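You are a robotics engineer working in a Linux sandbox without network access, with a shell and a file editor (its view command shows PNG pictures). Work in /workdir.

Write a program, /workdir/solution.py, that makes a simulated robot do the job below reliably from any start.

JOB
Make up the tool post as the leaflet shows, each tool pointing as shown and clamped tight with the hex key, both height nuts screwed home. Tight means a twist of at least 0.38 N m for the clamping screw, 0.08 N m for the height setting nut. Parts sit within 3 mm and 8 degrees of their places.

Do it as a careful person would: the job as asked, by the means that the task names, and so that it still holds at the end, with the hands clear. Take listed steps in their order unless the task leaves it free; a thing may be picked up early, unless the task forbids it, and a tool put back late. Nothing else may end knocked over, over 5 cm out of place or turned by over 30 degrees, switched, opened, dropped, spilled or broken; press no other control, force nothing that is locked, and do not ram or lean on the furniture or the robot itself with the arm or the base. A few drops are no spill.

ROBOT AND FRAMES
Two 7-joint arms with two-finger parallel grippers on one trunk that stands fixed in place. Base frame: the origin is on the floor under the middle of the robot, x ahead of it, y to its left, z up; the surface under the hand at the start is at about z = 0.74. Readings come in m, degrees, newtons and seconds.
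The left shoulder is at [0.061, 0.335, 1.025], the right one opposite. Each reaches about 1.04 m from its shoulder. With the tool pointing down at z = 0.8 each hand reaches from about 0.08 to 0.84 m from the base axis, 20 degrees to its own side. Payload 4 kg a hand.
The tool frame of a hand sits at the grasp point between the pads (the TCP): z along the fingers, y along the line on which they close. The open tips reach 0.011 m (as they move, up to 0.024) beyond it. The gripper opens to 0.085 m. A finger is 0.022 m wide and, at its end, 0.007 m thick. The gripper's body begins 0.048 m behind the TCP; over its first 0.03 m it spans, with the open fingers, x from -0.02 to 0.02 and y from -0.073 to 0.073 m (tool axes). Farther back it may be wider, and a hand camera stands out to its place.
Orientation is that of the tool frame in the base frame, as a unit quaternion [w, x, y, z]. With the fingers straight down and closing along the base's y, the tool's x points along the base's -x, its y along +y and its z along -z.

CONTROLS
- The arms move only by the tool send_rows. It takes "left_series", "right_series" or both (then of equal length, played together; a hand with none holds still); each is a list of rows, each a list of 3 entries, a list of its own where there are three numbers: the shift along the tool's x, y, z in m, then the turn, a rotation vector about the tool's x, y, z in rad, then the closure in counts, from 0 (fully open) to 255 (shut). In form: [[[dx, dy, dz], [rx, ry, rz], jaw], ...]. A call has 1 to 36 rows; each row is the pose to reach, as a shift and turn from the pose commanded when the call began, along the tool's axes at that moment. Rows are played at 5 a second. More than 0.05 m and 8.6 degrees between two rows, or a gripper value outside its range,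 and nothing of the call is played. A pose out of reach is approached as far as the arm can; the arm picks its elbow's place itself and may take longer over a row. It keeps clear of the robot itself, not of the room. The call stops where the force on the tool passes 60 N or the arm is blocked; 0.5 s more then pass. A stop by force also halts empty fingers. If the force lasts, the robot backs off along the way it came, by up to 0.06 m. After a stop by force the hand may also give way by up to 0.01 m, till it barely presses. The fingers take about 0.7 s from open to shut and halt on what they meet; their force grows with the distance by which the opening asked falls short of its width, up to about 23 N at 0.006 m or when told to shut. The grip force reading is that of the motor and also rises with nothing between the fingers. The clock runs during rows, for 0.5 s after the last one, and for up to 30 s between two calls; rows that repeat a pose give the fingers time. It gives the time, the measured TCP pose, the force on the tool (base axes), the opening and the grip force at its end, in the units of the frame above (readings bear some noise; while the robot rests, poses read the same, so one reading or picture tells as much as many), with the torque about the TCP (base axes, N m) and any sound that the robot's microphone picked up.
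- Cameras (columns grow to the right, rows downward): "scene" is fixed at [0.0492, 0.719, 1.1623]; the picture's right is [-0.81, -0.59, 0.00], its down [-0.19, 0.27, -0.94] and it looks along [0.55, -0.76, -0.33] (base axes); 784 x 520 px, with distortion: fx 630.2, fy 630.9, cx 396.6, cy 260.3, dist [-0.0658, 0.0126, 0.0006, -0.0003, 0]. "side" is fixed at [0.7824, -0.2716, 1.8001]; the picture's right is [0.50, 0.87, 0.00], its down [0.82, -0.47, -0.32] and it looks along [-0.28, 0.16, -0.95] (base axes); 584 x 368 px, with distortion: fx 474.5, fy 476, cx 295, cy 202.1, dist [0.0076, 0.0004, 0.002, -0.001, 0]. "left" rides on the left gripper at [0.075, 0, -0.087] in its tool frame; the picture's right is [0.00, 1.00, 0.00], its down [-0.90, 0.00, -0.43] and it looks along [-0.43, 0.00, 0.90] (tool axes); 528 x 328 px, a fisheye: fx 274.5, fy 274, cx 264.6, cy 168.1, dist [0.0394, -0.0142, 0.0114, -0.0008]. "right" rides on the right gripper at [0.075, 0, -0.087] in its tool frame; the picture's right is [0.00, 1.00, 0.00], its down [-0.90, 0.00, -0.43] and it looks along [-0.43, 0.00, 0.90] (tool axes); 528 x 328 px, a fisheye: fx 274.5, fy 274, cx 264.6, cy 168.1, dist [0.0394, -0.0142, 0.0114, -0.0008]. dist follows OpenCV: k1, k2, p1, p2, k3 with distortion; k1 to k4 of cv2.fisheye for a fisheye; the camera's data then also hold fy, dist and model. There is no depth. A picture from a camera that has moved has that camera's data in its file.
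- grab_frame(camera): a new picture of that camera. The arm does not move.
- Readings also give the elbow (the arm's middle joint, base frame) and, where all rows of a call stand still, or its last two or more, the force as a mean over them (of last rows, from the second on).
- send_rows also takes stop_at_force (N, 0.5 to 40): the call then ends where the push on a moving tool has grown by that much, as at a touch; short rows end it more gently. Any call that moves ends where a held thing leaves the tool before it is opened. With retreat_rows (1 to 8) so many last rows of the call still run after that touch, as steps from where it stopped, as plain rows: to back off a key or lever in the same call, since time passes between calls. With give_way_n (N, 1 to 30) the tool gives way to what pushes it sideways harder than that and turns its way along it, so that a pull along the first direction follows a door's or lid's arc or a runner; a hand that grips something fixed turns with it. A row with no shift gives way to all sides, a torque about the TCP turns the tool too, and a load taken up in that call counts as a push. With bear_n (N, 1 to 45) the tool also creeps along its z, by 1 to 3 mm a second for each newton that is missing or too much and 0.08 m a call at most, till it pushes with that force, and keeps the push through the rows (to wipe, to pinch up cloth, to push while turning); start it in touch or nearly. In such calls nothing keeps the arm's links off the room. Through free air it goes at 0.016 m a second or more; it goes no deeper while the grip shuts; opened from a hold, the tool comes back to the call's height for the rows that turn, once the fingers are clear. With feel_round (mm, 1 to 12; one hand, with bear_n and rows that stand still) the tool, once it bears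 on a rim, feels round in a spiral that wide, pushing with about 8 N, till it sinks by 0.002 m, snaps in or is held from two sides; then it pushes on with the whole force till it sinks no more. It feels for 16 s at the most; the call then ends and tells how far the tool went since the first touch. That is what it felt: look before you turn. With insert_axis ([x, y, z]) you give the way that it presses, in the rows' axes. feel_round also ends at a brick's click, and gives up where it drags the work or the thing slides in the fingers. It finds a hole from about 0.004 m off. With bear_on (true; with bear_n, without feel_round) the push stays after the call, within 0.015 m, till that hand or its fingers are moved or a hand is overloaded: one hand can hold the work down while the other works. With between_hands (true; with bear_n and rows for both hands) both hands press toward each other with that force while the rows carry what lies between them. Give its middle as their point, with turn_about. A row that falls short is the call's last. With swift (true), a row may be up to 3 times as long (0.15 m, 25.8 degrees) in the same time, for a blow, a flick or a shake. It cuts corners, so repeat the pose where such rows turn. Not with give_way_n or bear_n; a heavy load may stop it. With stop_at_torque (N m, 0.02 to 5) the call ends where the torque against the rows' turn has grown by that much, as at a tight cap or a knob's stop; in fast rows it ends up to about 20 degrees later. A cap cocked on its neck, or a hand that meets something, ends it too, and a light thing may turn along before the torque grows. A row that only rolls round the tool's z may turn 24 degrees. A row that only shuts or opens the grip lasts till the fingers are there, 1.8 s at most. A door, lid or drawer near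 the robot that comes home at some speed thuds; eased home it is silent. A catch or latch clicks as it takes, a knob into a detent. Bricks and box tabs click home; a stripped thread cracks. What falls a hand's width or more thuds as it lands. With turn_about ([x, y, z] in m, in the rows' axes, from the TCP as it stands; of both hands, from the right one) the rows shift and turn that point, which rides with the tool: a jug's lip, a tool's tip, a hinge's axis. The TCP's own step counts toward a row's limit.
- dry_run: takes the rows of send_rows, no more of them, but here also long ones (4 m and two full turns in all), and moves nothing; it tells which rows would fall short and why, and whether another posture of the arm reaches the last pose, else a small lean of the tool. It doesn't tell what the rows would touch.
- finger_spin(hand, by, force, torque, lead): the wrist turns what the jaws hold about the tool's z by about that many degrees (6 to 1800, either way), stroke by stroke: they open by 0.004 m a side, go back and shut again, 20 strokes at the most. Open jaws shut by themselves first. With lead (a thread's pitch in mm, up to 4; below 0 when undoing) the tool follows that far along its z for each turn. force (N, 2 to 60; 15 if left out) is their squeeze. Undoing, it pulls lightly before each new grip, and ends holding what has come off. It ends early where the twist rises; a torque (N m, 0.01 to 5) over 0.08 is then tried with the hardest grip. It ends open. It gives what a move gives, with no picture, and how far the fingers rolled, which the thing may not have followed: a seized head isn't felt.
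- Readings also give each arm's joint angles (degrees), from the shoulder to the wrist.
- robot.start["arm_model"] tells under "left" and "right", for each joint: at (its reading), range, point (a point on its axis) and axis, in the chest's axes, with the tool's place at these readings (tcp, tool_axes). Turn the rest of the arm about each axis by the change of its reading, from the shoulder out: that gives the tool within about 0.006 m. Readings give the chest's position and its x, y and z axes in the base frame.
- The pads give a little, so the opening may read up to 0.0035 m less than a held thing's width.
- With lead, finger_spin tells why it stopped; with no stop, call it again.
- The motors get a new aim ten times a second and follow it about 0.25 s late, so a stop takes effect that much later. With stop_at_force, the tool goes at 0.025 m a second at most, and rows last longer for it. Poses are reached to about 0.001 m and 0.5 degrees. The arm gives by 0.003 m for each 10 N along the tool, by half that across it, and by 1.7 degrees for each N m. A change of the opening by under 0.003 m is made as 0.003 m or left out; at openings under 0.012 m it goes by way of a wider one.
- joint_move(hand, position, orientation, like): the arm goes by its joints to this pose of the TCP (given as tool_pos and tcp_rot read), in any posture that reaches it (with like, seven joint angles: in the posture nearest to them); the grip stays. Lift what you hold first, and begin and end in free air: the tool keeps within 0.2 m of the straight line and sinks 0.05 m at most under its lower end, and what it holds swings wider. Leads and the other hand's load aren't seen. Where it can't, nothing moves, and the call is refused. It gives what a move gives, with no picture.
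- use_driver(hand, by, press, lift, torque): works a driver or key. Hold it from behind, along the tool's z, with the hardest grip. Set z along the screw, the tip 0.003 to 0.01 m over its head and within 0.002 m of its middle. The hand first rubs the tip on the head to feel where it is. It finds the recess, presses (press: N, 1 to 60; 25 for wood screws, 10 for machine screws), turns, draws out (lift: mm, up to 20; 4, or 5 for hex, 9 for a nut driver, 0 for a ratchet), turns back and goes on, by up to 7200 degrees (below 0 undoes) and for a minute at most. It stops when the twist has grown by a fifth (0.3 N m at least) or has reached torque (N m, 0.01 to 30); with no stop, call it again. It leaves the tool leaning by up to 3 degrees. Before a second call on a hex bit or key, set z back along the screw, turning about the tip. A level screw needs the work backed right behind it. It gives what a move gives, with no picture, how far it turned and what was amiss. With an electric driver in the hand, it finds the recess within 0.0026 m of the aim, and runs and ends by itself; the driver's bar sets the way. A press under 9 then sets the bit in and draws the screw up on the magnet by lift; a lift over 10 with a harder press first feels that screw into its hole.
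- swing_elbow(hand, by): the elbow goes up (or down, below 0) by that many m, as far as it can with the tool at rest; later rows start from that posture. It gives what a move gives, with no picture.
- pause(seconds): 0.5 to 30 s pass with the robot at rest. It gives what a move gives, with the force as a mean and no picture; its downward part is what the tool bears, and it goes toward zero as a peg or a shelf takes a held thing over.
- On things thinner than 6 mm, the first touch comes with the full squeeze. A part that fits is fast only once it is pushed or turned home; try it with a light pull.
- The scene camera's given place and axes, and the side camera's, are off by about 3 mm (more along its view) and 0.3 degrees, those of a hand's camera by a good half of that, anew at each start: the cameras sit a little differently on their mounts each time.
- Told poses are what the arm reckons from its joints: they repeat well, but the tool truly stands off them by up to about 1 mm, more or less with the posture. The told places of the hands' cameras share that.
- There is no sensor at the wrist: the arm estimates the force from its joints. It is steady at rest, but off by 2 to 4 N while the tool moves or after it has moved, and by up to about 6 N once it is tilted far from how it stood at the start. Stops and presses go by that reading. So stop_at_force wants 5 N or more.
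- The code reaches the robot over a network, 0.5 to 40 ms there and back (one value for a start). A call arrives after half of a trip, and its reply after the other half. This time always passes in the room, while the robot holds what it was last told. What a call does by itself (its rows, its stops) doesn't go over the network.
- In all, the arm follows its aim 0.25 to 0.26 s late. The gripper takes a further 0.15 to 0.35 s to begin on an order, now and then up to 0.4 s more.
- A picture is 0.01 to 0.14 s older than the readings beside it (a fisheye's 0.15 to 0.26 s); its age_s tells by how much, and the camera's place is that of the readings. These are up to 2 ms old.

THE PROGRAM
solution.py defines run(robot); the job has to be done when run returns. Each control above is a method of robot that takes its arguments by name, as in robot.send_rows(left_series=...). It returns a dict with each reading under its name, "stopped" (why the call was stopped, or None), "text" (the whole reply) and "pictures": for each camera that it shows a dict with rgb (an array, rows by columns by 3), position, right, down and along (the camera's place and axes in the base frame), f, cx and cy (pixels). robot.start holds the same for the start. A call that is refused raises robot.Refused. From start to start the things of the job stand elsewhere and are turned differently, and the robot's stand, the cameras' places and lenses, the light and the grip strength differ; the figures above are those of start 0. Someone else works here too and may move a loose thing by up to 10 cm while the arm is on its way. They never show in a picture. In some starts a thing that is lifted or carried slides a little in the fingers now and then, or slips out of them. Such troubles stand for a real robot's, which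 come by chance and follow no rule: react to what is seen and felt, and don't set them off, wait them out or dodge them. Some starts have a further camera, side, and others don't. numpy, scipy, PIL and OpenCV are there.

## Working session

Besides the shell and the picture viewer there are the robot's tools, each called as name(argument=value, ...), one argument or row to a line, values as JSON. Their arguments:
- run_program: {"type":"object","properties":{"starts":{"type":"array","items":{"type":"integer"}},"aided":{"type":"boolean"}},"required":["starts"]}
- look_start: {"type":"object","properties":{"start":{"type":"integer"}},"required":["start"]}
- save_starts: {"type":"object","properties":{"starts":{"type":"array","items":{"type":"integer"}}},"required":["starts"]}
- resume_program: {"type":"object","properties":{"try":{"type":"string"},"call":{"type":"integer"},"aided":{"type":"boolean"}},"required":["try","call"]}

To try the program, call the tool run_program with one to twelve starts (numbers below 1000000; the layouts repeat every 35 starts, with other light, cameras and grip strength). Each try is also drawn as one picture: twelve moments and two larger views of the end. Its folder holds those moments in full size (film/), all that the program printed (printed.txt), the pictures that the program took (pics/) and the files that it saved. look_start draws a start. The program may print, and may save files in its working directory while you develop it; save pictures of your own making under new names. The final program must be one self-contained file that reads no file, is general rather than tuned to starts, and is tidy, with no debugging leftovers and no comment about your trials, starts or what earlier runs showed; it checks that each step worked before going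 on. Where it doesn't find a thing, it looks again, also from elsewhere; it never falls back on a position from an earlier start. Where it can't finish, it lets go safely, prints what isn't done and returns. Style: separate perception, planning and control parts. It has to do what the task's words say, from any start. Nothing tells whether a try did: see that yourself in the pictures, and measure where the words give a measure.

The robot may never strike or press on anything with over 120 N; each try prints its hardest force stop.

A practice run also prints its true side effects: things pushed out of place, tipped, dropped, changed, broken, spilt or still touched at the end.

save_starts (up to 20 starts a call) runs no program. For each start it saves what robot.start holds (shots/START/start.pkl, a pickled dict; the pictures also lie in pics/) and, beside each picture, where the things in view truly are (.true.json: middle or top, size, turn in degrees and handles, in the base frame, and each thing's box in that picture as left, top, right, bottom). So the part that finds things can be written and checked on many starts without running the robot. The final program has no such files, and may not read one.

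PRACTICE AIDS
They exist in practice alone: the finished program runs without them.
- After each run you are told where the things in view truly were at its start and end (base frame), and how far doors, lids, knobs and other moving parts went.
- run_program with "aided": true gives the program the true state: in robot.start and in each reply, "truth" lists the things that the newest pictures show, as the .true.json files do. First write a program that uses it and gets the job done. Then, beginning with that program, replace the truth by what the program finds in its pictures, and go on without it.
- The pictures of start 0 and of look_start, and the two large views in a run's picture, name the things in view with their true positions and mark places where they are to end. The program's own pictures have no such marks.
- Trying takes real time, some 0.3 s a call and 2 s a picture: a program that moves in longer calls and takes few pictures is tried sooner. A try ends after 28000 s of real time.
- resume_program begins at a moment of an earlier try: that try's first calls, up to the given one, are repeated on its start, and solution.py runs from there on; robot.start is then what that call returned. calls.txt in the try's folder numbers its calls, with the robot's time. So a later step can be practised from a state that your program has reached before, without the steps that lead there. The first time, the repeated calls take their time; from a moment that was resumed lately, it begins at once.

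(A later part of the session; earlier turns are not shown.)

```bash
cd /workdir && cat src/30_parts.py
```

```text
# Tints: a range of brightness and a range of warmth.
DARK, COPPER, SILVER = ((-3, -0.15), (-0.4, 0.3)), ((-1, 0.5), (0.55, 2)), ((-0.6, 1.5), (-0.1, 0.35))
WOOD, GOLD = ((-0.3, 2), (0.3, 2)), ((-0.3, 2), (0.55, 3))
BUSY = 0.055


class Kind:
    """A sort of loose part: how many there are, how they look and lie, and the turns that leave them the same."""

    def __init__(self, shape, count, tints, heights, lies, twins=(np.eye(3),), round_=False):
        self.shape, self.name, self.count, self.tints, self.stances = shape, shape.name, count, tints, lies
        self.heights = heights
        self.twins = [turned(np.eye(4), rotation, shape.middle) for rotation in twins]
        self.round = round_
        self.seen = 0.32 if tints is SILVER else 0.42    # close pictures show at least this share of its edges

    def tinted(self, tints):
        """Whether these tints, one for each view, may be those of such a part."""
        (darkest, brightest), (coldest, warmest) = self.tints
        return len(tints) > 0 and in_range(np.median(tints, 0), ((darkest - 0.4, brightest + 0.1), (coldest - 0.1, warmest + 0.1)))


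def leaning(*slants, floors=(0, BOARD_TOP)):
    return [Stance(pitch, roll, floors=floors, leaning=True) for pitch, roll in slants]


PLUNGERS = Kind(PLUNGER, 2, COPPER, (15, 24), [Stance(period=180), Stance(90, period=90), *leaning((30, 0), (0, 30))],
                [rot(Z, a) @ rot(X, b) for a in (0, 180) for b in (0, 90, 180, 270)])
SPINDLES = Kind(SPINDLE, 2, SILVER, (18, 27, 42, 54),
                [Stance(period=60), Stance(82), Stance(180, period=1),
                 *leaning((15, 0), (65, 0), (100, 0))], [rot(Z, 60 * k) for k in range(6)])
HOLDERS = Kind(HOLDER, 2, DARK, (36, 45, 84), [Stance(), Stance(90), Stance(-90), Stance(roll=90), Stance(roll=-90), *leaning(
    (16, 0), (-16, 0), (0, 9), (0, -9), (75, 0), (-75, 0), (105, 0), (-105, 0), floors=(0, 5))])
TOOLS = Kind(TOOL, 2, DARK, (12, 21, 27), [Stance(floors=(0, BOARD_TOP, 16)), *leaning((7, 0), (-7, 0), (15, 0))])
SCREWS = Kind(SCREW, 4, SILVER, (9, 18, 27, 39), [Stance(period=1), Stance(180, period=1),
                                                  Stance(82), *leaning((50, 0), (65, 0), (105, 0), (120, 0))], round_=True)
NUTS = Kind(NUT, 2, SILVER, (21, 30, 39), [Stance(period=1), Stance(180, period=1), Stance(98),
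                                           *leaning((20, 0), (75, 0), (115, 0))], round_=True)
KEYS = Kind(KEY, 1, DARK, (6, 15, 21), [Stance(roll=roll, floors=(0, BOARD_TOP, 16)) for roll in (90, -90)]
            + leaning((0, 80), (0, 100), (0, -80), (0, -100), floors=(0, 8)))
KINDS = (HOLDERS, TOOLS, KEYS, NUTS, SPINDLES, PLUNGERS, SCREWS)
SMALL = KINDS[3:]


class Part(Body):
    def __init__(self, kind, T):
        super().__init__(kind.shape, T)
        self.kind, self.match, self.evidence = kind, 0.0, 0.0
        self.seat = None    # where on the block it has been fitted
        self.snug = False   # whether it has been run down its thread
        self.views = []     # close views of it as it lies now
        self.failures = collections.Counter()    # of the grasps that were tried on it


def best_views(views, body, count, others=()):
    """The views that show most of a body."""
    points = apply(body.T, body.shape.middle + 0.5 * (body.shape.skin[::max(1, len(body.shape.skin) // 12)] - body.shape.middle))
    worth = []
    for view in views:
        seen = view.contains(view.project(points))
        seen[seen] = ~view.hidden(points[seen], others)
        worth.append(seen.mean() / np.linalg.norm(view.eye - body.middle) ** 2)
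    return [views[k] for k in np.argsort(worth)[::-1][:count] if worth[k] > 0.3 * max(worth)]


def refit(body, views, shift_mm, turn_degrees, others=(), reaches=(4, 2.5, 1.5), slack=0.3):
    """Fit a body to the views; gives the covariance. The cameras may give way by `slack` millimetres meanwhile."""
    moves = Freedom(pose(body.middle), shift_mm, turn_degrees)
    links = [Link(body, view, [moves], [Freedom(None, slack, slack / 10)], others) for view in views]
    spread = adjust(links, reaches)[:6, :6] if links else np.eye(6)
    body.match, body.evidence = agreement(body, views, others)
    for link in links:
        link.view.T = link.view_start
    return spread


def flat_pose(part, others, bench):
    """The pose near its own in which a part lies flat on the bench, on a board or in a socket; None if it leans."""
    up = part.T[2, :3]
    ups = [twin[:3, :3] @ stance.rotation[2] for stance in part.kind.stances if not stance.leaning for twin in part.kind.twins]
    if part.kind is TOOLS:
        ups += [Y, -Y]
    if part.kind.tints is SILVER:
        ups = [math.hypot(*u[:2]) * level(heading(up)) + u[2] * Z for u in ups]
    nearest = min(ups, key=lambda u: angle(u, up))
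    T = turned(part.T, spin(swing(part.T[:3, :3] @ nearest, Z)), part.middle)
    floors = [SOCKET_FLOOR] if socketed(T, others) else [0, BOARD_TOP, 16]
    drops = bench + MM * np.array(floors) - apply(T, part.shape.corners)[:, 2].min()
    drop = drops[np.argmin(abs(drops))]
    slant, rise = (25, 0.006) if alone(part, others) else (7, 0.003)
    return shifted(T, drop * Z) if angle(nearest, up) < slant and abs(drop) < rise else None


def alone(part, others):
    """Whether a small part has nothing near it to lean on."""
    points = apply(part.T, part.shape.skin)
    return part.kind in SMALL and not any(
        apply(body.T, solid.corners)[:, 2].max() > points[:, 2].min() + 0.004
        and solid.depth(apply(inverse(body.T), points)).min() < 0.003
        for body in others if overlap(part, body) > -0.004 for solid in body.shape.solids)


def refine(part, views, others, bench):
    """Fit a part to close views, lying flat unless it looks clearly better otherwise."""
    free = Part(part.kind, part.T)
    refit(free, views, 2, 4, others, (6, 4, 2.5, 1.5))
    flats = [Part(part.kind, T) for T in (flat_pose(part, others, bench), flat_pose(free, others, bench)) if T is not None]
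    for flat in flats:
        refit(flat, views, (2, 2, 0.1), (0.1, 0.1, 4), others, (5, 3, 1.5))
    doubt = 0.08 if borne(free, others, bench, 0.0015) and not alone(free, others) else 0.4
    best = max([free, *flats], key=lambda p: p.match - doubt * (p is free))
    sunk = max(0.0, bench - apply(best.T, part.shape.corners)[:, 2].min())
    part.T = shifted(best.T, sunk * Z)
    part.match = best.match if sunk < 0.003 else agreement(part, views, others)[0]


def locate(part, views, others, bench):
    """Refine a part's pose, also from starts round about it, lest the fit cling to a shadow or to a wrong slant."""
    starts = [shifted(part.T, 0.006 * level(azimuth)) for azimuth in range(0, 360, 60)]
    refine(part, views, others, bench)
    if part.kind in SMALL and part.match < 0.6:
        starts += [T for T, _, _ in comb(part.kind, views, part.middle, 0.012, others, bench, 4)]
    for _ in range(3):
        if part.match < (0.55 if part.kind.tints is SILVER else 0.65):
            starts += [turned(part.T, rot(axis, turn), part.middle) for axis in part.T[:3, :3].T for turn in (-20, 20)]
            starts += [shifted(part.T, 0.008 * sign * unit(part.middle - view.eye)) for view in views[:2] for sign in BOTH]
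            starts += [part.T @ pose(rotation=rot(Z, turn)) for turn in (-70, -45, 45, 70) if part.kind is KEYS]
        rivals, starts = [Part(part.kind, T) for T in starts], []
        for rival in rivals:
            refine(rival, views, others, bench)
        best = max([part, *rivals], key=lambda fit: fit.match + 0.03 * (fit is part) + 0.2 * borne(fit, others, bench, 0.004))
        if best is part:
            break
        part.T = best.T
        refine(part, views, others, bench)


def gauge_grip(part, tool, grasp, grip, views, others, shift_mm=(0.4, 0.7, 0.25), swing_degrees=0.5):
    """Fit a held part to pictures, from a guess of its pose in the tool frame.

    The shifts are level between the pads, across them, and down. The part's size in a picture may not set its distance.
    """
    fit = Part(part.kind, tool @ grip)
    moves = Freedom(pose(apply(fit.T, grasp.point), frame(downhill(tool), tool[:3, 1])), shift_mm, (0.5, swing_degrees, 0.7))
    links = [Link(fit, view, [moves], [Freedom(pose(view.eye, frame(fit.middle - view.eye, tool[:3, 1])), (0, 0, 3), 0)],
                  others) for view in views]
    adjust(links, (5, 3, 2, 1.5))
    fit.match = agreement(fit, views, others)[0]
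    for link in links:
        link.view.T = link.view_start
    return fit


def downhill(tool):
    """The steepest way down in the plane of the pads."""
    return unit(tool[2, 1] * tool[:3, 1] - Z)


def gauge_slide(part, tool, grasp, grip, views, others):
    """The likeliest fit of a held part that has slid down between the pads, or swung about them."""
    fits = []
    for drop, turn in itertools.product((0, 3, 6, 9), (0, -6, 6, -13, 13, -22, 22)):
        slid = shifted(turned(grip, rot(Y, turn), apply(grip, grasp.point)), drop * MM * downhill(tool) @ tool[:3, :3])
        fits.append(gauge_grip(part, tool, grasp, slid, views, others, (0.5, 0.7, 1.2), 2))
        fits[-1].match -= 0.004 * abs(turn)
    return max(fits, key=lambda fit: fit.match)


def find_head(view, T):
    """The middle of the top of a screw that stands about at the pose T; None if the view does not show it."""
    top = Body(SCREW_TOP, T)
    refit(top, [view], (1.5, 1.5, 0.01), 0.01, (), (5, 3, 2, 1.5), slack=0.01)
    return apply(top.T, 0.028 * Z) if top.match > 0.5 else None


def find_turn(view, T):
    """By how much the head of a spindle is turned from the pose T; 30 degrees, the most, if the view does not show it."""
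    tops = [Body(SPINDLE_TOP, T @ pose(rotation=rot(Z, yaw))) for yaw in (-20, 0, 20)]
    for top in tops:
        refit(top, [view], (1.5, 1.5, 0.01), (0.01, 0.01, 12), (), (5, 3, 2, 1.5))
    best = max(tops, key=lambda top: top.match)
    note('turn', wrap(6 * heading((inverse(T) @ best.T)[:3, 0])) / 6, best.match)
    return wrap(6 * heading((inverse(T) @ best.T)[:3, 0])) / 6 if best.match > 0.45 else 30


def find_key_tip(views, guess):
    """Where the key's dark end stands out beyond the pads, in the tool frame and level with the guess; or None."""
    corners = np.array([(1.73, -3, -12), (1.73, -3, 0), (3.46, 0, 0), (1.73, 3, 0), (1.73, 3, -12)]) * MM
    rim = np.linspace(corners[:-1], corners[1:], 10, axis=1)[:, 1:-1]
    pads = np.linspace([(11, -4.1, 8), (11, 4.1, 8)], [(11, -4.1, 22), (11, 4.1, 22)], 8, axis=1) * MM
    outward = np.array([-Y, level(-30), level(30), Y, -Y, Y])[:, None] * 0.6 * MM
    tips = guess + grid_points((-0.004, 0.004), (-0.0025, 0.0025), 0.1 * MM, 0).reshape(-1, 1, 1, 3)
    points, scores = np.concatenate([tips + rim, tips * Y + pads], 1), 0
    for view in views:
        outer, inner = (view.sample(view.tint, view.project(apply(view.tool, points + s * outward)).reshape(len(tips), -1, 2))
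                        for s in BOTH)
        scores = scores + (outer - inner)[..., 0].clip(-0.5, 0.8).reshape(points.shape[:3]).mean(2) / len(views)
    best = scores.sum(1).argmax()
    note('tip', tips[best, 0, 0] / MM, scores[best])
    return tips[best, 0, 0] if scores[best, 1:3].mean() > 0.2 else None


def agreement(body, views, others=()):
    """The share of a body's edges that the pictures show, and their length in millimetres beyond chance."""
    traces = [Trace(body, view, 2, others) for view in views]
    fresh = [view.fresh[tuple(np.round(t.pixels).astype(int).T[::-1])] for view, t in zip(views, traces)]
    total = sum(t.length @ f for t, f in zip(traces, fresh))
    if total < 20:
        return 0.0, 0.0
    share = sum(t.match() * f @ t.length for t, f in zip(traces, fresh)) / total
    return share, (share - 0.3) * np.mean([f.sum() for f in fresh]) * body.shape.step / MM


def tint_of(body, views, others=()):
    """The tint of a body's surface in each view that shows it."""
    tints = []
    for view in views:
        points = apply(body.T, body.shape.skin)
        points = points[view.contains(view.project(points))]
        points = points[~view.hidden(points, [body, *others])]
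        if len(points) > 3:
            tints.append(np.median(view.sample(view.tint, view.project(points)[None])[0], 0))
    return np.array(tints).reshape(-1, 2)


def overlap(a, b):
    """How deep two bodies reach into each other; below zero, the gap between them."""
    if np.linalg.norm(a.middle - b.middle) > a.shape.radius + b.shape.radius + 0.005:
        return -0.005
    points = apply(inverse(b.T) @ a.T, a.shape.bulk)
    depth = -b.shape.depth(points)
    for hole in b.shape.holes:
        depth = np.minimum(depth, hole.depth(points))
    return depth.max()


def borne(body, others, bench, play):
    """Whether a body rests on something and reaches into nothing, give or take the play."""
    deepest = max(bench - apply(body.T, body.shape.corners)[:, 2].min(), *[overlap(body, other) for other in others])
    return abs(deepest) < play


def find_fixture(relief, views, shape, cells, yaws, others=()):
    """A thing that stands flat on the bench at one of the cells; None if there is none."""
    bodies = []
    for T, _ in search(relief, shape, Stance(floors=[0]), cells, 3, yaws):
        bodies.append(Body(shape, pose(np.r_[T[:2, 3], relief.bench], rot(Z, heading(T[:3, 0])))))
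        refit(bodies[-1], best_views(views, bodies[-1], 5, others), (3, 3, 0.3), (0, 0, 2), others)
    best = max(bodies, key=lambda body: body.match, default=None)
    return best if best and best.match > 0.35 else None


def insert_shows(tool, views, others):
    """Above zero if the views show a golden spot where this pose of a tool has its insert, below zero if they don't."""
    vote = 0.0
    for view in views:
        points = apply(tool.T, INSERT)
        points = points[view.contains(view.project(points))]
        points = points[~view.hidden(points, [tool, *others])]
        if len(points) > 2:
            gold = view.sample(view.warm_spots, view.project(points)[None])[0]
            vote += len(points) / len(INSERT) * (2 * np.clip(gold / 0.25, 0, 1).mean() - 1)
    return vote


def settle_tool(tool, views, others):
    """Tell which end of a tool is the point and which face bears the gold insert."""
    variants = []
    for flip, roll in itertools.product((0, 180), (0, 90, 180, 270)):
        T = tool.T @ turned(np.eye(4), rot(Z, flip) @ rot(X, roll), TOOL.middle)
        slid = [Body(TOOL_TIPS, T @ pose(x * MM * X)) for x in np.arange(-12, 13, 1.5)]
        variant = Part(TOOLS, max(slid, key=lambda tips: agreement(tips, views[:3], others)[0]).T)
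        refit(variant, views, 1.5, 2, others, (3, 1.5))
        worth = variant.match + agreement(Body(TOOL_TIPS, variant.T), views, others)[0]
        variants.append((worth + 0.3 * np.clip(insert_shows(variant, views, others), -1.5, 1.5), variant))
    tool.T = max(variants, key=lambda item: item[0])[1].T


def explain(kinds, relief, views, cells, others):
    """The part that best explains what is seen above a patch of cells, or None."""
    best = None
    for slanted in (False, True):
        for kind in kinds:
            for stance in (s for s in kind.stances if s.leaning == slanted):
                most = 1 if stance.period < 100 else 4 if kind.tints is SILVER and not slanted else 2
                for T, _ in search(relief, kind.shape, stance, cells, most,
                                   possible=lambda T: borne(Body(kind.shape, T), others, relief.bench, 0.0035)):
                    part = Part(kind, T)
                    shown = best_views(views, part, 5, others)
                    refit(part, shown, stance.shift_mm, stance.turn_degrees, others)
                    part.worth = part.evidence * part.match * (0.8 if slanted else 1)
                    if (part.match > 0.42 and (best is None or part.worth > best.worth)
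                            and borne(part, others, relief.bench, 0.003) and kind.tinted(tint_of(part, shown, others))):
                        best = part
        if best and best.match > (0.55 if best.kind.tints is SILVER else 0.7):
            break
    if best and best.kind is TOOLS:
        settle_tool(best, best_views(views, best, 6, others), others)
    return best


def sockets_of(body):
    """The sockets of a board: the kind of part that each takes, and the pose of that part in it."""
    return [(SPINDLES if bore > 10 else SCREWS, body.T @ pose(np.array([SOCKET_X, side * y, SOCKET_FLOOR]) * MM))
            for side, shape in BOARDS.items() if body.shape is shape for y, _, _, bore in SOCKETS]


def socketed(T, bodies):
    """Whether a part at this pose stands in a socket of one of the bodies."""
    return any(np.linalg.norm((T - socket)[:2, 3]) < 0.004 for body in bodies for _, socket in sockets_of(body))


def in_sockets(board, views, others):
    """The parts that stand in the sockets of a board."""
    for kind, T in sockets_of(board):
        parts = [Part(kind, T @ pose(rotation=rot(Z, yaw))) for yaw in ((0,) if kind.round else (0, 15, 30, 45))]
        shown = [] if any(overlap(parts[0], o) > 0.002 for o in others) else best_views(views, parts[0], 5, others)
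        for part in parts:
            refit(part, shown, (0.7, 0.7, 0.3), (0.5, 0.5, 8), others)
        part = max(parts, key=lambda p: p.match)
        if part.match > 0.45 and kind.tinted(tint_of(part, shown, others)):
            yield part


def find_parts(wanted, views, known, bench, low, high, areas=(), tops=()):
    """Find so many parts of each kind, the large ones first; they may lie on slabs or on the shapes of `tops`."""
    for view in views:
        view.discount([])
    found = [part for board in known for part in in_sockets(board, views, known)
             if wanted.get(part.kind) and between(part.middle, low, high)]
    for group, radius in (((HOLDERS, TOOLS, KEYS), 0.06), ((PLUNGERS,), 0.016), ((NUTS, SPINDLES, SCREWS), 0.02)):
        counts = {kind: wanted.get(kind, 0) - sum(p.kind is kind for p in found) for kind in group}
        counts = {kind: count for kind, count in counts.items() if count > 0}
        if counts:
            for view in views:
                view.discount([*known, *found], areas, tops)
            storeys = 30 if HOLDERS in counts and high[1] - low[1] < 0.5 else 20    # a dropped holder may stand on end
            found += find_group(counts, radius, Relief(views, bench, low, high, storeys), views, [*known, *found], tops)
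    if wanted.get(KEYS) and not any(part.kind is KEYS and part.match > 0.72 for part in found):
        rest = [part for part in found if part.kind is not KEYS]
        key = find_key(views, [*known, *rest], bench, low, high, areas)
        found = [*rest, key] if key else [part for part in found if part in rest or part.match > 0.55]
    for view in views:
        view.discount([])
    return found


def find_group(counts, radius, relief, views, known, tops):
    """Find parts of kinds that look alike, in patches of that radius, from the busiest on."""
    kinds, parts = list(counts), []
    cells = relief.cells(sorted({h for kind in kinds for h in kind.heights}), kinds[0].tints, BUSY, round(radius / 0.003))
    cells = cells[outside(cells, [body for body in known if body.shape not in SLABS and not tops])]
    for _ in range(2 * sum(counts.values()) + 8):
        if not len(cells) or all(sum(p.kind is k and p.match > 0.5 for p in parts) >= counts[k] for k in kinds):
            break
        weights = relief.busy_at(cells)
        crowd = cKDTree(cells).query_ball_point(cells, radius / 3)
        distance = np.linalg.norm(cells - cells[np.argmax([weights[near].sum() for near in crowd])], axis=1)
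        part = explain(kinds, relief, views, cells[distance < radius], [*known, *parts])
        lacking = [kind for kind in kinds if kind in SMALL and sum(p.kind is kind for p in parts) < counts[kind]]
        if not part and weights[distance < radius].max() > 1.5 * BUSY:
            part = find_small(lacking, views, cells[distance < radius].mean(0), [*known, *parts], relief.bench)
        keep = distance > radius / 2
        if part:
            parts.append(part)
            keep = (distance > radius / 10) & outside(cells, [part], radius / 3)
        cells = cells[keep]
    parts.sort(key=lambda part: -part.worth)
    return [part for kind in kinds for part in [p for p in parts if p.kind is kind][:counts[kind]]]


def outside(cells, bodies, margin=0.004):
    """Which cells of the bench lie clear of the bodies, as seen from above."""
    clear = np.ones(len(cells), bool)
    for body in bodies:
        clear &= cKDTree(apply(body.T, body.shape.skin)[:, :2]).query(cells[:, :2])[0] > margin
    return clear
```

```bash
cd /workdir && cat src/31_comb.py src/32_key.py src/35_world.py
```

```text
class Window:
    """A square of a view about a spot: for each pixel and each of some directions, how much better than by chance an edge fits."""

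    BINS, HALF = 12, 80

    def __init__(self, view, spot):
        self.view, self.corner = view, np.round(view.project(spot)) - self.HALF
        steps = np.dstack(np.meshgrid(*[np.arange(2 * self.HALF, dtype=np.float32)] * 2))
        patch = view.sample(view.smooth, self.corner + steps)
        usable = view.contains(self.corner + steps) & (view.sample(view.fresh, self.corner + steps) > 0)
        gx, gy = (cv2.Sobel(patch, cv2.CV_32F, *order, scale=0.125) for order in ((1, 0), (0, 1)))
        layers = []
        for x, y, _ in (level(180 * k / self.BINS) for k in range(self.BINS)):
            across, along = (np.linalg.norm(g, axis=2).astype(np.float32) for g in (gy * x - gx * y, gx * x + gy * y))
            crest = across >= np.maximum(*[view.sample(across, steps + sign * np.array([-y, x])) for sign in BOTH])
            contrast = (across - along).clip(0) ** 2 / (patch.mean(2) + 20) * (crest & usable)
            layer = cv2.GaussianBlur(cv2.dilate(contrast / (contrast + view.faint ** 2), np.ones((3, 3))), (0, 0), 0.8)
            layers.append((layer - cv2.blur(layer, (25, 25)) - 0.1) * usable)
        self.layers = np.array(layers, np.float32)

    def scores(self, body, shifts):
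        """How well the body's edges fit, with the body moved by each of the shifts."""
        points, tangents = body.shape.edges(apply(inverse(body.T), self.view.eye))
        pixels, slopes = self.view.linearise(apply(body.T, points))
        along = np.einsum('nij,nj->ni', slopes, tangents @ body.T[:3, :3].T)
        bins = np.round(np.arctan2(along[:, 1], along[:, 0]) / math.pi * self.BINS).astype(int) % self.BINS
        strides = [1, 2 * self.HALF]
        places = np.round(pixels - self.corner).astype(int) @ strides + bins * self.layers[0].size
        moves = np.round(shifts @ slopes.mean(0).T).astype(int) @ strides
        lengths = np.linalg.norm(along, axis=1)
        return self.layers.take(moves[:, None] + places, mode='clip') @ (lengths / lengths.sum())


def comb(kind, views, point, half, others, bench, most):
    """Likely poses of a small part within a square of a few centimetres, from trying each stance on each spot.

    Gives so many for each level, with their stances and the views that show them.
    """
    for spots in spots_about(point, half, others, bench):
        middle = spots.mean(0)
        shown = best_views(views, Body(SCREW, pose(middle)), 4, others)
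        windows, guesses = [Window(view, middle + 0.008 * Z) for view in shown], []
        for stance in kind.stances * (len(windows) > 1):
            for yaw in range(0, stance.period, 15):
                body = Body(kind.shape, shifted(resting(kind.shape, rot(Z, yaw) @ stance.rotation, 0), middle))
                scores = sum(window.scores(body, spots - middle) for window in windows) / len(windows)
                guesses.append((scores.max(), shifted(body.T, spots[scores.argmax()] - middle), stance))
        guesses.sort(key=lambda guess: -guess[0])
        yield from itertools.islice(((T, stance, shown) for score, T, stance in guesses[:8 * most]
                                     if score > 0.05 and borne(Body(kind.shape, T), others, bench, 0.004)), most)


def find_small(kinds, views, point, others, bench):
    """The small part that two views or more show within 15 mm of a point, at whatever height; or None."""
    parts = []
    for kind in kinds:
        for T, stance, shown in comb(kind, views, point, 0.015, others, bench, 4):
            part = Part(kind, T)
            refit(part, shown, stance.shift_mm, stance.turn_degrees, others)
            part.worth = part.evidence * part.match * (0.8 if stance.leaning else 1)
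            if (part.match > 0.42 and sum(agreement(part, [view], others)[0] > 0.4 for view in shown) > 1
                    and borne(part, others, bench, 0.003) and kind.tinted(tint_of(part, shown, others))):
                parts.append(part)
    return max(parts, key=lambda part: part.worth, default=None)


def spots_about(point, half, others, bench):
    """Spots within a square on which a small part may rest, in one group for each level that lies open there."""
    cells = point * [1, 1, 0] + grid_points((-half, half), (-half, half), 0.0015, 0).reshape(-1, 3)
    levels = np.full(len(cells), bench)
    for body in others:
        for solid in body.shape.solids:
            top = apply(body.T, solid.corners)[:, 2].max()
            levels[(levels < top) & (solid.depth(apply(inverse(body.T), cells + (top - 0.5 * MM) * Z)) < 0)] = top
    levels = np.round(levels, 3)
    for height, count in zip(*np.unique(levels, return_counts=True)):
        if count > 30:
            yield cells[cKDTree(cells[levels == height]).query(cells)[0] < 0.009] + height * Z


class DarkLines:
    """A grid in space that tells where the views agree on a dark line as thin as the key."""

    CELL = 2.5 * MM

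    def __init__(self, views, others, low, high):
        self.low = low
        points = np.stack(np.meshgrid(*map(np.arange, low, high, [self.CELL] * 3), indexing='ij'), -1)
        darks = [self._darkness(view, points) for view in views]
        total = sum(dark.astype(np.float32) for dark in darks)
        likely = total >= min(1.2, total.max())
        spots, seen = points[likely], []
        for view in views:
            pixels = view.project(spots)
            fresh = ndimage.map_coordinates(view.fresh, pixels.T[::-1], order=0).astype(np.float32)
            seen.append(fresh * view.contains(pixels) * ~view.hidden(spots, others))
        worth = sum(dark[likely] * clear for dark, clear in zip(darks, seen)) / (sum(seen) + 0.7)
        solid = np.zeros(likely.shape, bool)
        for body in others:
            for sheet, filled in zip(points, solid):
                near = np.linalg.norm(sheet - body.middle, axis=-1) < body.shape.radius + 0.002
                filled[near] |= body.depth(sheet[near]) < 0.0012 if near.any() else False
        self.worth = np.zeros(likely.shape, np.float32)
        self.worth[likely] = worth = worth * ~solid[likely]
        self.peaks = spots[np.argsort(-worth)[:800]]
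        roofed = np.logical_or.accumulate(solid[..., ::-1], -1)[..., ::-1] & ~solid    # where the key would be out of sight
        self.worth[roofed] = self.worth[roofed].clip(0.4)

    @staticmethod
    def _darkness(view, points):
        size = int(0.02 * view.focal[0] / np.linalg.norm(view.eye - points.mean((0, 1, 2)))) | 1
        disc = cv2.getStructuringElement(cv2.MORPH_ELLIPSE, (size, size))
        lines = np.clip(cv2.morphologyEx(view.tint[..., 0], cv2.MORPH_BLACKHAT, disc) / 0.6, 0, 1)
        lines = cv2.GaussianBlur(lines, (0, 0), size / 16)
        return np.array([view.sample(lines, pixels) * view.contains(pixels) for pixels in map(view.project, points)], np.float16)

    def at(self, points):
        return ndimage.map_coordinates(self.worth, np.moveaxis((points - self.low) / self.CELL, -1, 0), order=1)

    def bars(self, length, count):
        """The darkest straight stretches of a length, well apart: the middle and the direction of each."""
        pairs = self.peaks[np.random.default_rng(0).integers(len(self.peaks), size=(6000, 2))]
        pairs = pairs[abs(np.linalg.norm(pairs[:, 1] - pairs[:, 0], axis=1) - 0.6 * length) < 0.4 * length]
        ways = unit(pairs[:, 1] - pairs[:, 0])
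        lines = pairs.mean(1)[:, None] + np.linspace(-length, length, 61)[:, None] * ways[:, None]
        scores = ndimage.uniform_filter1d(self.at(lines), 30, mode='constant')
        middles, scores = lines[np.arange(len(lines)), scores.argmax(1)], scores.max(1)
        while count and scores.any():
            k, count = scores.argmax(), count - 1
            yield middles[k], ways[k]
            scores[(np.linalg.norm(np.cross(middles - middles[k], ways[k]), axis=1) < 0.005) & (abs(ways @ ways[k]) > 0.98)] = 0


def key_guesses(lines):
    """Poses of the key whose long arm lies along a dark line, the darkest first, and no two alike."""
    guesses, taken = [], []
    for (middle, way), sign in itertools.product(lines.bars(0.084, 6), BOTH):
        poses = [pose(middle, frame(sign * way, [3, 5, 7])) @ pose(-slide * MM * Z, rot(Z, roll))
                 for slide in range(12, 75, 3) for roll in range(0, 360, 10)]
        scores = lines.at(np.array([apply(T, KEY_LINE) for T in poses])).mean(1)
        guesses.append((scores.max(), poses[scores.argmax()]))
    for score, T in sorted(guesses, key=lambda guess: -guess[0]):
        if score > 0.35 and all(np.linalg.norm(apply(T - other, KEY_LINE), axis=1).max() > 0.01 for other in taken):
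            taken.append(T)
    return taken


def find_key(views, others, bench, low, high, areas):
    """The key, however it lies or leans between two corners; None if the views do not show it."""
    for view in views:
        view.discount(others, areas, [body.shape for body in others])
    keys, size = [], high[:2] - low[:2]
    tiles = np.ceil(size / 0.27)
    for tile in np.ndindex(*tiles.astype(int)):
        middle = np.r_[low[:2] + size * (np.array(tile) + 0.5) / tiles, bench]
        near = [view for view in views if np.linalg.norm((view.eye - middle)[:2]) < 0.33]
        lines = DarkLines(near, others, middle - [0.165, 0.165, 0], middle + [0.165, 0.165, 0.13]) if len(near) > 1 else None
        for T in key_guesses(lines)[:6] if lines else ():
            key = Part(KEYS, T)
            key.views = best_views(views, key, 5, others)
            locate(key, key.views, others, bench)
            key.evidence = agreement(key, key.views, others)[1]
            key.worth = key.match + 0.5 * lines.at(apply(key.T, KEY_LINE)).mean() - 0.1 * (not borne(key, others, bench, 0.004))
            keys.append(key)
    note('key fits', [(float(round(k.worth, 2)), float(round(k.match, 2)), round(k.evidence), np.round(k.middle / MM).tolist()) for k in keys])
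    keys = [key for key in keys if key.match > 0.55 and key.worth > 0.8 and key.evidence > 30]
    return max(keys, key=lambda key: key.worth + key.evidence / 500, default=None)


class World:
    """What is known of the bench and the things on it."""

    def __init__(self, bench):
        self.bench, self.front = bench, None
        self.block, self.leaflet, self.fixtures, self.parts = None, None, [], []
        self.home = None        # where the block stood at first
        self.key_home = None    # where the key belongs

    def lacking(self):
        return {kind: kind.count - sum(part.kind is kind for part in self.parts) for kind in KINDS}

    def bounds(self):
        """The corners of the part of the bench that belongs to the job."""
        return self.home[:3, 3] - [0.3, 0.55, 0], self.home[:3, 3] + [0.26, 0.55, 0]

    def move_block(self, T):
        for part in self.parts:
            if part.seat:
                part.T = T @ inverse(self.block.T) @ part.T
        self.block.T = T

    def track_block(self, view):
        """Follow small moves of the block; tells whether the picture shows it."""
        block = Body(BLOCK, self.block.T)
        refit(block, [view], (2, 2, 0.01), (0.01, 0.01, 1), self.parts, (6, 4, 2.5, 1.5), slack=0.2)
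        self.block.match = block.match
        if block.match > 0.45:
            self.move_block(block.T)
        return block.match > 0.45

    @property
    def rest(self):
        return next((body for body in self.fixtures if body.shape is REST), None)

    def note_key_home(self, key):
        """Take the key's pose as its place, unless it has left its rest since it was first seen."""
        if self.key_home is None or self.rest is None or np.linalg.norm(key.middle - self.rest.middle) < 0.028:
            self.key_home = key.T

    def bodies(self, but=()):
        return [b for b in (self.block, *self.fixtures, *self.parts) if b and b not in but]

    def obstacles(self, but=()):
        return self.bodies(but) + ([self.leaflet, Body(LEAFLET_STAND, self.leaflet.T)] if self.leaflet else [])

    def blind_areas(self):
        """The leaflet and the floor before the bench, where no part is to be looked for."""
        areas = [np.array([(self.front + 0.003 - x, y, self.bench) for x, y in ((0, -1), (0, 1), (0.4, 1), (0.4, -1))])]
        if self.leaflet:
            edges = (-0.002 * LEAFLET_UP, 0.3 * LEAFLET_UP, 0.2 * X)
            areas += [apply(self.leaflet.T, [a - 0.222 * Y, a + 0.222 * Y, b + 0.222 * Y, b - 0.222 * Y])
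                      for a, b in itertools.combinations(edges, 2)]
        return areas

    def around(self, offset, half):
        """Cells of the bench about a spot given from the block."""
        cells = self.block.T[:3, 3] + offset + grid_points((-half, half), (-half, half), 0.003, 0).reshape(-1, 3)
        cells[:, 2] = self.bench
        return cells

    def find_block(self, views, near):
        relief = Relief(views, self.bench, near - 0.16, near + 0.16)
        cells = near + grid_points((-0.04, 0.04), (-0.04, 0.04), 0.002, 0).reshape(-1, 3)
        block = find_fixture(relief, views, BLOCK, cells, range(-30, 31))
        if block:
            self.move_block(shifted(block.T, (self.block.T - block.T)[2, 3] * Z))
        return block is not None

    def find_fixtures(self, views):
        middle = self.block.T[:3, 3]
        relief = Relief(views, self.bench, middle - [0.33, 0.45, 0], middle + [0.2, 0.45, 0], 15)
        self.front = relief.front_edge(middle[0] - 0.2)
        boards = [find_fixture(relief, views, BOARDS[side], self.around([-0.05, side * 0.245, 0], 0.07), range(-25, 26),
                               [self.block]) for side in BOTH]
        self.fixtures = [board for board in boards if board]
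        cells = relief.cells([BOARD_TOP], WOOD, -1)
        cells = cells[(cells[:, 0] > self.front) & outside(cells, self.bodies(), 0.02)]
        rest = find_fixture(relief, views, REST, cells, range(180), self.bodies()) if len(cells) else None
        self.fixtures += [rest] if rest else []

    def find_leaflet(self, views):
        middle = self.block.T[:3, 3]
        relief = Relief(views, self.bench, middle - [0, 0.33, 0], middle + [0.35, 0.33, 0])
        self.leaflet = find_fixture(relief, views, LEAFLET, self.around([0.17, 0, 0], 0.1), range(-25, 26), self.bodies())

    def follow_fixture(self, body, views):
        """Take a fixture's place afresh from the views, also if it has been moved."""
        others, middle, yaw = self.bodies([body]), body.T[:3, 3], round(heading(body.T[:3, 0]))
        refit(body, best_views(views, body, 5), (1.5, 1.5, 0.01), (0.01, 0.01, 1), others, (7, 4, 2.5, 1.5))
        if body.match < 0.55:
            cells = middle + grid_points((-0.1, 0.1), (-0.1, 0.1), 0.003, 0).reshape(-1, 3)
            found = find_fixture(Relief(views, self.bench, middle - 0.25, middle + 0.25, 15), views, body.shape, cells,
                                 range(yaw - 25, yaw + 26), others)
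            note('fixture', body.match, found and (found.match, (found.T - body.T)[:3, 3] / MM))
            if found and found.match > body.match + 0.1:
                body.T = found.T

    def find_parts(self, wanted, views, low, high, but=()):
        return find_parts(wanted, views, self.bodies(but), self.bench, np.maximum(low[:2], [self.front, -1]), high,
                          self.blind_areas())

    def find_parts_on_block(self, wanted, views):
        """The large parts are looked for on top of the block, the small ones on its ledges too."""
        middle, half, tops = self.block.T[:3, 3], np.array([0.1, 0.14, 0]), (BLOCK, HOLDER, TOOL)
        found = find_parts({kind: count for kind, count in wanted.items() if kind not in SMALL}, views, self.bodies(),
                           self.bench + (BLOCK_TOP - BOARD_TOP + 0.4) * MM, middle - half, middle + half, tops=tops)
        known = [*self.bodies(), *found]
        for view in views:
            view.discount(known, tops=tops)
        points = apply(self.block.T, grid_points((-0.045, 0.05), (-0.075, 0.08), 0.03, 0).reshape(-1, 3))
        for kind in (kind for kind in SMALL if wanted[kind]):
            parts = filter(None, (find_small([kind], views, point, known, self.bench) for point in points))
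            found += sorted(parts, key=lambda part: -part.worth)[:1]
        return found


def calibrate(block, views):
    """Fit the block and the camera's seat on the hand to views of the block from several sides."""
    block_moves, seat = Freedom(block.T, (5, 5, 0.7), (0.1, 0.1, 3)), Freedom(None, (1.5, 1.5, 2.5), 0.3)
    adjust([Link(block, view, [block_moves], [seat, Freedom(None, 0.3, 0.03)]) for view in views], (7, 5, 3, 2, 1.5))
    return seat.local
```

```bash
cd /workdir && cat src/60_arm.py src/70_crew.py
```

```text
# ======================================================================================================
# Control
# ======================================================================================================

SHUT = 255


class Trouble(Exception):
    """A step did not go as planned; it may be tried again after a new look."""


class Missing(Trouble):
    """A part is not where it was last seen, or has left the fingers."""

    def __init__(self, part):
        super().__init__(f'a {part.kind.name} is not where it should be')
        self.part = part


def jaw_for(width):
    return int(np.clip(round((0.0853 - width) / 0.000335), 0, SHUT))


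class Arm:
    """One arm with its gripper and camera. Every move starts from the measured pose."""

    def __init__(self, robot, side, readings):
        self.robot, self.side, self.readings = robot, side, readings
        self.sign = 1 if side == 'left' else -1
        self.reach = Reach(robot.start['arm_model'][side], np.array(robot.start['chest position']))
        self.stand = pose([0.42, self.sign * 0.52, 1.05], rot(Z, self.sign * 130) @ DOWN)    # out of the other's way
        self.mount = np.eye(4)
        self.jaw = jaw_for(self.width)
        self.held = None          # the part in the fingers
        self.grasp = None         # the way it is held
        self.grip = None          # its pose in the tool frame
        self.first_grip = None    # that pose as the fingers shut, or after the last slide

    def reading(self, name):
        return self.readings[f'{self.side}_{name}']

    @property
    def T(self):
        w, x, y, z = self.reading('tcp_rot')
        return pose(self.reading('tool_pos'), Rotation.from_quat([x, y, z, w]).as_matrix())

    @property
    def width(self):
        return self.reading('width')

    @property
    def force(self):
        return np.array(self.reading('force'))

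    @property
    def roll(self):
        return self.reach.roll_sign * self.reading('joint angles')[6]

    def distance(self, T):
        return np.linalg.norm((self.T - T)[:3, 3])

    def carrying(self, T):
        """The pose of the tool that puts the held part at T."""
        return T @ inverse(self.grip)

    def call(self, control, **arguments):
        try:
            reply = getattr(self.robot, control)(**arguments)
        except self.robot.Refused as refusal:
            raise Trouble(f'{control} was refused: {refusal}') from None
        self.readings.update(reply)
        if self.held:
            self.held.T = self.T @ self.grip
            if self.width < 0.4 * self.grasp.width or 'left the tool' in (reply['stopped'] or ''):
                part = self.held
                self.release()
                raise Missing(part)
        return reply

    def rows(self, poses):
        back = inverse(self.T)
        return [[(back @ T)[:3, 3].tolist(), rotvec((back @ T)[:3, :3]).tolist(), self.jaw] for T in poses]

    def play(self, poses, **options):
        """Run through the poses; tells why the arm was stopped, if it was."""
        for first in range(0, len(poses), 36):
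            if first and self.distance(poses[first - 1]) > 0.004:
                return 'the arm fell short'
            stopped = self.call('send_rows', **{f'{self.side}_series': self.rows(poses[first:first + 36])}, **options)['stopped']
            if stopped:
                return stopped
        return None

    def glide(self, goal, step=0.045, turn=7.5, rest=0, **options):
        return self.play(self.reach.line(self.T, goal, self.roll, step, turn)[0] + [goal] * rest, **options)

    def move(self, shift, step=0.01, **options):
        return self.glide(shifted(self.T, shift), step, **options)

    def push(self, goal, force, step=0.004):
        """Move on to a pose until something firm resists; gives the distance that is left."""
        left = np.inf
        for _ in range(4):
            stopped = self.glide(goal, step, 2, stop_at_force=force)
            before, left = left, self.distance(goal)
            if not stopped and left < 0.0015 or left > before - MM:
                break
        return left

    def travel(self, goal, terrain, width=None):
        """Go to a pose by a free way and come to rest there; once up, the fingers take the given opening."""
        if self.reading('joint angles')[5] < 0:
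            self.untangle()
        route = plan_route(self, goal, terrain, width)
        if route is None:
            raise Trouble('there is no free way for the hand')
        for stop in route:
            if (np.abs(stop - self.T).max() > 0.002 or stop is goal) and self.glide(stop, rest=2 * (stop is goal)):
                raise Trouble('the hand met something on its way')
            if width is not None:
                self.jaw = jaw_for(width)
        if width is not None and abs(self.width - width) > 0.002:
            self.set_jaw(self.jaw)
        if self.distance(goal) > 0.004 or np.abs(self.T - goal)[:3, :3].max() > 0.04:
            self.untangle()
            raise Trouble('the hand did not get to its place')

    def untangle(self):
        """Raise the hand while the wrist rolls back from its end; then go aside by the joints, in the usual posture."""
        for _ in range(5):
            if self.T[2, 3] < BENCH + 0.24:
                self.play([shifted(self.T, k * np.array([-0.004, 0, 0.015])) @ pose(rotation=rot(Z, -7 * k * np.sign(self.roll)))
                           for k in range(1, 5)])
        x, y, z, w = Rotation.from_matrix(self.stand[:3, :3]).as_quat().tolist()
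        self.call('joint_move', hand=self.side, position=self.stand[:3, 3].tolist(), orientation=[w, x, y, z],
                  like=[-20, 20, 0, 90, 0, 70, 0])

    def set_jaw(self, jaw):
        self.jaw = jaw
        self.call('send_rows', **{f'{self.side}_series': [[[0, 0, 0], [0, 0, 0], jaw]]})

    def take(self, part, grasp):
        """Shut the fingers on a part; tells whether they have met something of its width."""
        self.set_jaw(SHUT)
        if -0.0035 < self.width - grasp.width < 0.0028:
            self.held, self.grasp = part, grasp
            self.grip = self.first_grip = inverse(self.T) @ part.T
        return self.held is part

    def release(self, slack=SLACK):
        self.held = None
        self.set_jaw(jaw_for(self.width + slack))

    def twirl(self, degrees, **options):
        """Turn what is between the fingers, stroke by stroke; tells why that stopped, if it did."""
        self.held = None
        stopped = self.call('finger_spin', hand=self.side, by=degrees, **options)['stopped']
        self.jaw = jaw_for(self.width)
        return stopped

    def view(self, picture):
        view = View(picture, self.mount, [Body(finger_screen(round(self.width / MM)), self.T)])
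        view.arm, view.tool = self, self.T
        return view

    def look(self):
        return self.view(self.robot.grab_frame(camera=self.side)['pictures'][self.side])


class Scout:
    """Both arms and what they know: moving about freely, and looking for things."""

    def __init__(self, robot):
        readings = dict(robot.start)
        self.robot, self.arms = robot, [Arm(robot, side, readings) for side in ('left', 'right')]
        self.world, self.searches = World(BENCH), 0

    def other(self, arm):
        return self.arms[arm is self.arms[0]]

    def arm_near(self, point):
        return self.arms[bool(point[1] < 0)]

    def terrain(self, but=(), wary=False):
        """The things in the hands' way; if `wary`, with room on the block for any part that is lacking."""
        world = self.world
        bodies = world.obstacles([*but, *(arm.held for arm in self.arms)])
        if wary and world.parts and any(world.lacking().values()):
            bodies.append(Body(ABOVE_BLOCK, world.block.T))
        return Terrain(bodies, BENCH, world.front)

    def park(self, arm):
        """Take a hand aside, and turn its arm over if the shoulder is bent the awkward way."""
        if np.abs(arm.T - arm.stand).max() > 0.02:
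            arm.travel(arm.stand, self.terrain(wary=True))
        joints = arm.reading('joint angles')
        if joints[1] < -3 or abs(joints[0]) > 120:
            arm.untangle()

    def go(self, arm, goal, width=None):
        """Bring one hand to a pose, with the other out of its way."""
        self.park(self.other(arm))
        arm.travel(goal, self.terrain(), width)

    def view_from(self, arm, choices):
        """A picture from the easiest of some poses, given with their costs; None if none is within reach."""
        width = None if arm.held else 0.08
        terrain, load = self.terrain(wary=True), load_of(arm, width)
        costs = arm.reach.strain([T for T, _ in choices]) + [cost for _, cost in choices]
        for k in np.argsort(costs)[:np.isfinite(costs).sum()]:
            T = choices[k][0]
            if terrain.gap(apply(T, load), 12) > 0.015 and plan_route(arm, T, terrain, width):
                self.park(self.other(arm))
                arm.travel(T, terrain, width)
                return arm.look()
        return None

    def close_views(self, arm, target, count, distance=0.17, facing=None, part=None):
        """Pictures of one spot from places well apart; with `facing`, from that side; with a part, where it shows best."""
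        poses = [(camera_pose(target, azimuth, dip, distance + more), abs(dip - 68) / 60 + 25 * more)
                 for azimuth in range(0, 360, 20) for dip in (45, 55, 65, 75, 90, 105, 120) for more in (0, 0.025, 0.06)]
        if facing is not None:
            poses = [(T, cost + 6 * max(0.0, 0.6 + (T @ CAMERA)[:3, 2] @ facing)) for T, cost in poses]
        if part:
            hidden = self.terrain([part]).screened(apply(part.T, thin(part.shape.skin, 0.008)),
                                                   np.array([(T @ CAMERA)[:3, 3] for T, _ in poses]))
            poses = [(T, cost + 5 * share) for (T, cost), share in zip(poses, hidden)]
        views = []
        for _ in range(count):
            turns = abs(arm.reach.posture([T for T, _ in poses])[2] - arm.roll) / 400
            repeats = [sum(3 * max(0, 1 - np.linalg.norm((T @ CAMERA)[:3, 3] - view.eye) / 0.09) for view in views)
                       for T, _ in poses]
            view = self.view_from(arm, [(T, cost + turn + repeat) for (T, cost), turn, repeat in zip(poses, turns, repeats)])
            views += [view] if view else []
        return views

    def overhead_views(self, arm, spots, height):
        ways = list(itertools.product((180, 90, 270, 0), (60, 75, 90, 100, 110, 120), (0, 0.035)))
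        views = [self.view_from(arm, [(camera_pose([x, y, BENCH], azimuth, dip, height + more),
                                       abs(dip - 90) / 30 + (azimuth != 180) + 60 * more) for azimuth, dip, more in ways])
                 for x, y in spots]
        return [view for view in views if view]

    def sweep(self, arm, middle, height=0.28):
        """Pictures from above of the arm's half of the bench."""
        ys = [middle[1] + arm.sign * (0.065 + 0.13 * k) for k in range(4)]
        return self.overhead_views(arm, [(middle[0] - 0.15 + 0.03 * (-1) ** k, y) for k, y in enumerate(ys[::-1])]
                                   + [(middle[0] + 0.05 - 0.03 * (-1) ** k, y) for k, y in enumerate(ys)], height)

    def survey(self):
        """Find the block, the cameras' true seats, the fixtures and the loose parts."""
        world = self.world = World(BENCH)
        for arm in self.arms:
            self.park(arm)
        views = self.survey_block(self.glimpse_block())
        world.home = world.block.T
        world.find_fixtures(views)
        world.find_leaflet(views)
        world.parts = world.find_parts(world.lacking(), views, *world.bounds())
        for key in (part for part in world.parts if part.kind is KEYS):
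            world.note_key_home(key)
        note('survey', {k.name: n for k, n in world.lacking().items() if n}, len(world.fixtures), world.block.T[:3, 3] / MM)

    def glimpse_block(self):
        """Roughly where the block stands, from the first pictures or else from new ones."""
        middle = spot_block([View(picture) for picture in self.robot.start['pictures'].values()], BENCH)
        if middle is None:
            middle = spot_block([view for arm in self.arms for view in self.overhead_views(
                arm, [(x, arm.sign * 0.1) for x in (0.5, 0.62)], 0.42)], BENCH)
        if middle is None:
            raise Trouble('the block is not to be seen')
        return middle + 0.012 * X

    def survey_block(self, middle):
        """Look over the bench and round the block; finds the block and the cameras' seats, and gives the views of the bench."""
        world = self.world
        world.block, world.leaflet = Body(BLOCK, pose(middle)), Body(LEAFLET, pose(middle + 0.1 * X))
        views, rounds = [], []
        for arm in self.arms:
            arm.mount = np.eye(4)
            views += self.sweep(arm, middle)
            rounds.append([self.view_from(arm, [
                (camera_pose(middle + 0.06 * Z, azimuth + aside, dip, 0.2), abs(aside) / 100 + abs(dip - 70) / 100)
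                for dip in (65, 75, 85, 95, 105) for aside in (0, -20, 20)]) for azimuth in (70, 140, 220, 290)])
        if not world.find_block(views, middle):
            raise Trouble('the block is not to be seen')
        for arm, round_ in zip(self.arms, rounds):
            own = [view for view in views if view.arm is arm]
            arm.mount = calibrate(world.block, [view for view in round_ if view] + best_views(own, world.block, 2))
            for view in own:
                view.T = view.told @ arm.mount
        return views

    def loose(self):
        return [part for part in self.world.parts if not part.seat and all(arm.held is not part for arm in self.arms)]

    def look_over(self, views, low, high):
        """Between two corners, look for the parts that are lacking, and for those that the views do not show in their places."""
        world, doubtful = self.world, []
        for body in world.fixtures:
            if between(body.middle, low, high):
                world.follow_fixture(body, views)
        for part in (part for part in self.loose() if between(part.middle, low, high)):
            others = world.bodies([part])
            if agreement(part, best_views(views, part, 4, others), others)[0] < 0.8 * part.kind.seen:
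                note('gone', part.kind.name, part.middle / MM)
                doubtful.append(part)
        world.parts = [part for part in world.parts if part not in doubtful]
        found = world.find_parts(world.lacking(), views, low, high)
        world.parts += found
        for part in doubtful:
            if world.lacking()[part.kind] and all(overlap(part, other) < 0.002 for other in found):
                world.parts.append(part)
        note('found', [(p.kind.name, p.middle / MM, round(p.match, 2)) for p in found], {k.name: n for k, n in world.lacking().items() if n})

    def search_near(self, point, radius):
        arm = self.arm_near(point)
        spots = [(point + radius / 2 * level(a))[:2] for a in (45, 135, 225, 315)]
        views = self.overhead_views(arm, spots, 0.16 + radius / 2)
        views += self.close_views(arm, np.r_[point[:2], BENCH], 2, 0.16 + radius / 2)
        self.look_over(views, point - radius, point + radius)

    def search_block(self):
        """Look for lacking parts on top of the block, from other places each time."""
        self.searches += 1
        world, middle = self.world, self.world.block.T[:3, 3]
        spots = [(middle + 0.075 * level(137 * self.searches + 72 * k) - 0.015 * X)[:2] for k in range(5)]
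        found = world.find_parts_on_block(world.lacking(), self.overhead_views(self.arm_near(middle), spots, 0.27))
        world.parts += found
        note('found on block', [(p.kind.name, p.middle / MM, round(p.match, 2)) for p in found])

    def search_all(self):
        """Look over the whole bench again, each time from other places."""
        self.searches += 1
        middle = self.world.home[:3, 3] + 0.04 * level(137 * self.searches)
        self.look_over([view for arm in self.arms for view in self.sweep(arm, middle, 0.23)], *self.world.bounds())

    def look_for(self, part, everywhere):
        """Look for a missing part about its last place. A fitted one that is nowhere else is to be checked again."""
        world = self.world
        known = [p for p in world.parts if p is not part]
        world.parts = list(known)

        def finds():
            return [p for p in self.loose() if p.kind is part.kind and p not in known]

        def in_seat(found, seat):
            place = world.block.T @ seat.T
            return np.linalg.norm(found.middle - apply(place, found.shape.middle)) < 0.004 and angle(found.T[:3, 2], Z) < 8

        try:
            self.search_near(part.middle, 0.13)
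            if not finds() and (everywhere or not part.seat) and np.linalg.norm((part.middle - world.block.middle)[:2]) < 0.16:
                self.search_block()
                world.parts = [p for p in world.parts if not (part.seat and p in finds() and in_seat(p, part.seat))]
            if everywhere and all(found.match < 0.55 for found in finds()):
                doubtful = finds()
                world.parts = [p for p in world.parts if p not in doubtful]
                self.search_all()
                world.parts += doubtful * (not finds())
            for found in finds():
                if np.linalg.norm(found.middle - part.middle) < 0.008:
                    found.failures = part.failures
                if part.seat:
                    self.inspect(self.arm_near(found.middle), found)
        finally:
            if part.seat and not any(found.views for found in finds()):
                world.parts = [p for p in world.parts if p not in finds()] + [part]

    def inspect(self, arm, part):
        """Fit a part to close views; a tool whose insert does not show in them is looked at from both sides too."""
        views, others = self.close_views(arm, part.middle, 2, part=part), self.world.bodies([part])
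        before = part.middle    # dev
        locate(part, views, others, BENCH)
        if part.kind is TOOLS and part.match > TOOLS.seen and insert_shows(part, views, others) < 0.7:
            across = unit(np.cross(part.T[:3, 0], Z))
            views += [view for sign in BOTH for view in self.close_views(arm, part.middle, 1, facing=sign * across)]
            settle_tool(part, views, others)
            refine(part, views, others, BENCH)
        note('inspect', part.kind.name, (part.middle - before) / MM, part.match, view=views[0], bodies=[part])
        if part.match < part.kind.seen:
            raise Missing(part)
        part.views = views

    def sight(self, view):
        """Take the block's place afresh from a picture by the hand that is to work on it."""
        before = self.world.block.T    # dev
        found = self.world.track_block(view)
        note('block', (self.world.block.T - before)[:3, 3] / MM, self.world.block.match, view=view, bodies=[self.world.block, *self.world.parts])
        if not found:
            self.find_block_again(self.world.block.T[:3, 3])
            raise Trouble('the block was not where it had been')

    def find_block_again(self, point):
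        arm = self.arm_near(point)
        views = self.overhead_views(arm, [(point + [x, y, 0])[:2] for x in (-0.09, 0) for y in (-0.06, 0.06)], 0.3)
        point = spot_block(views, BENCH)
        if point is None or not self.world.find_block(views, point):
            raise Trouble('the block is not to be seen')
```

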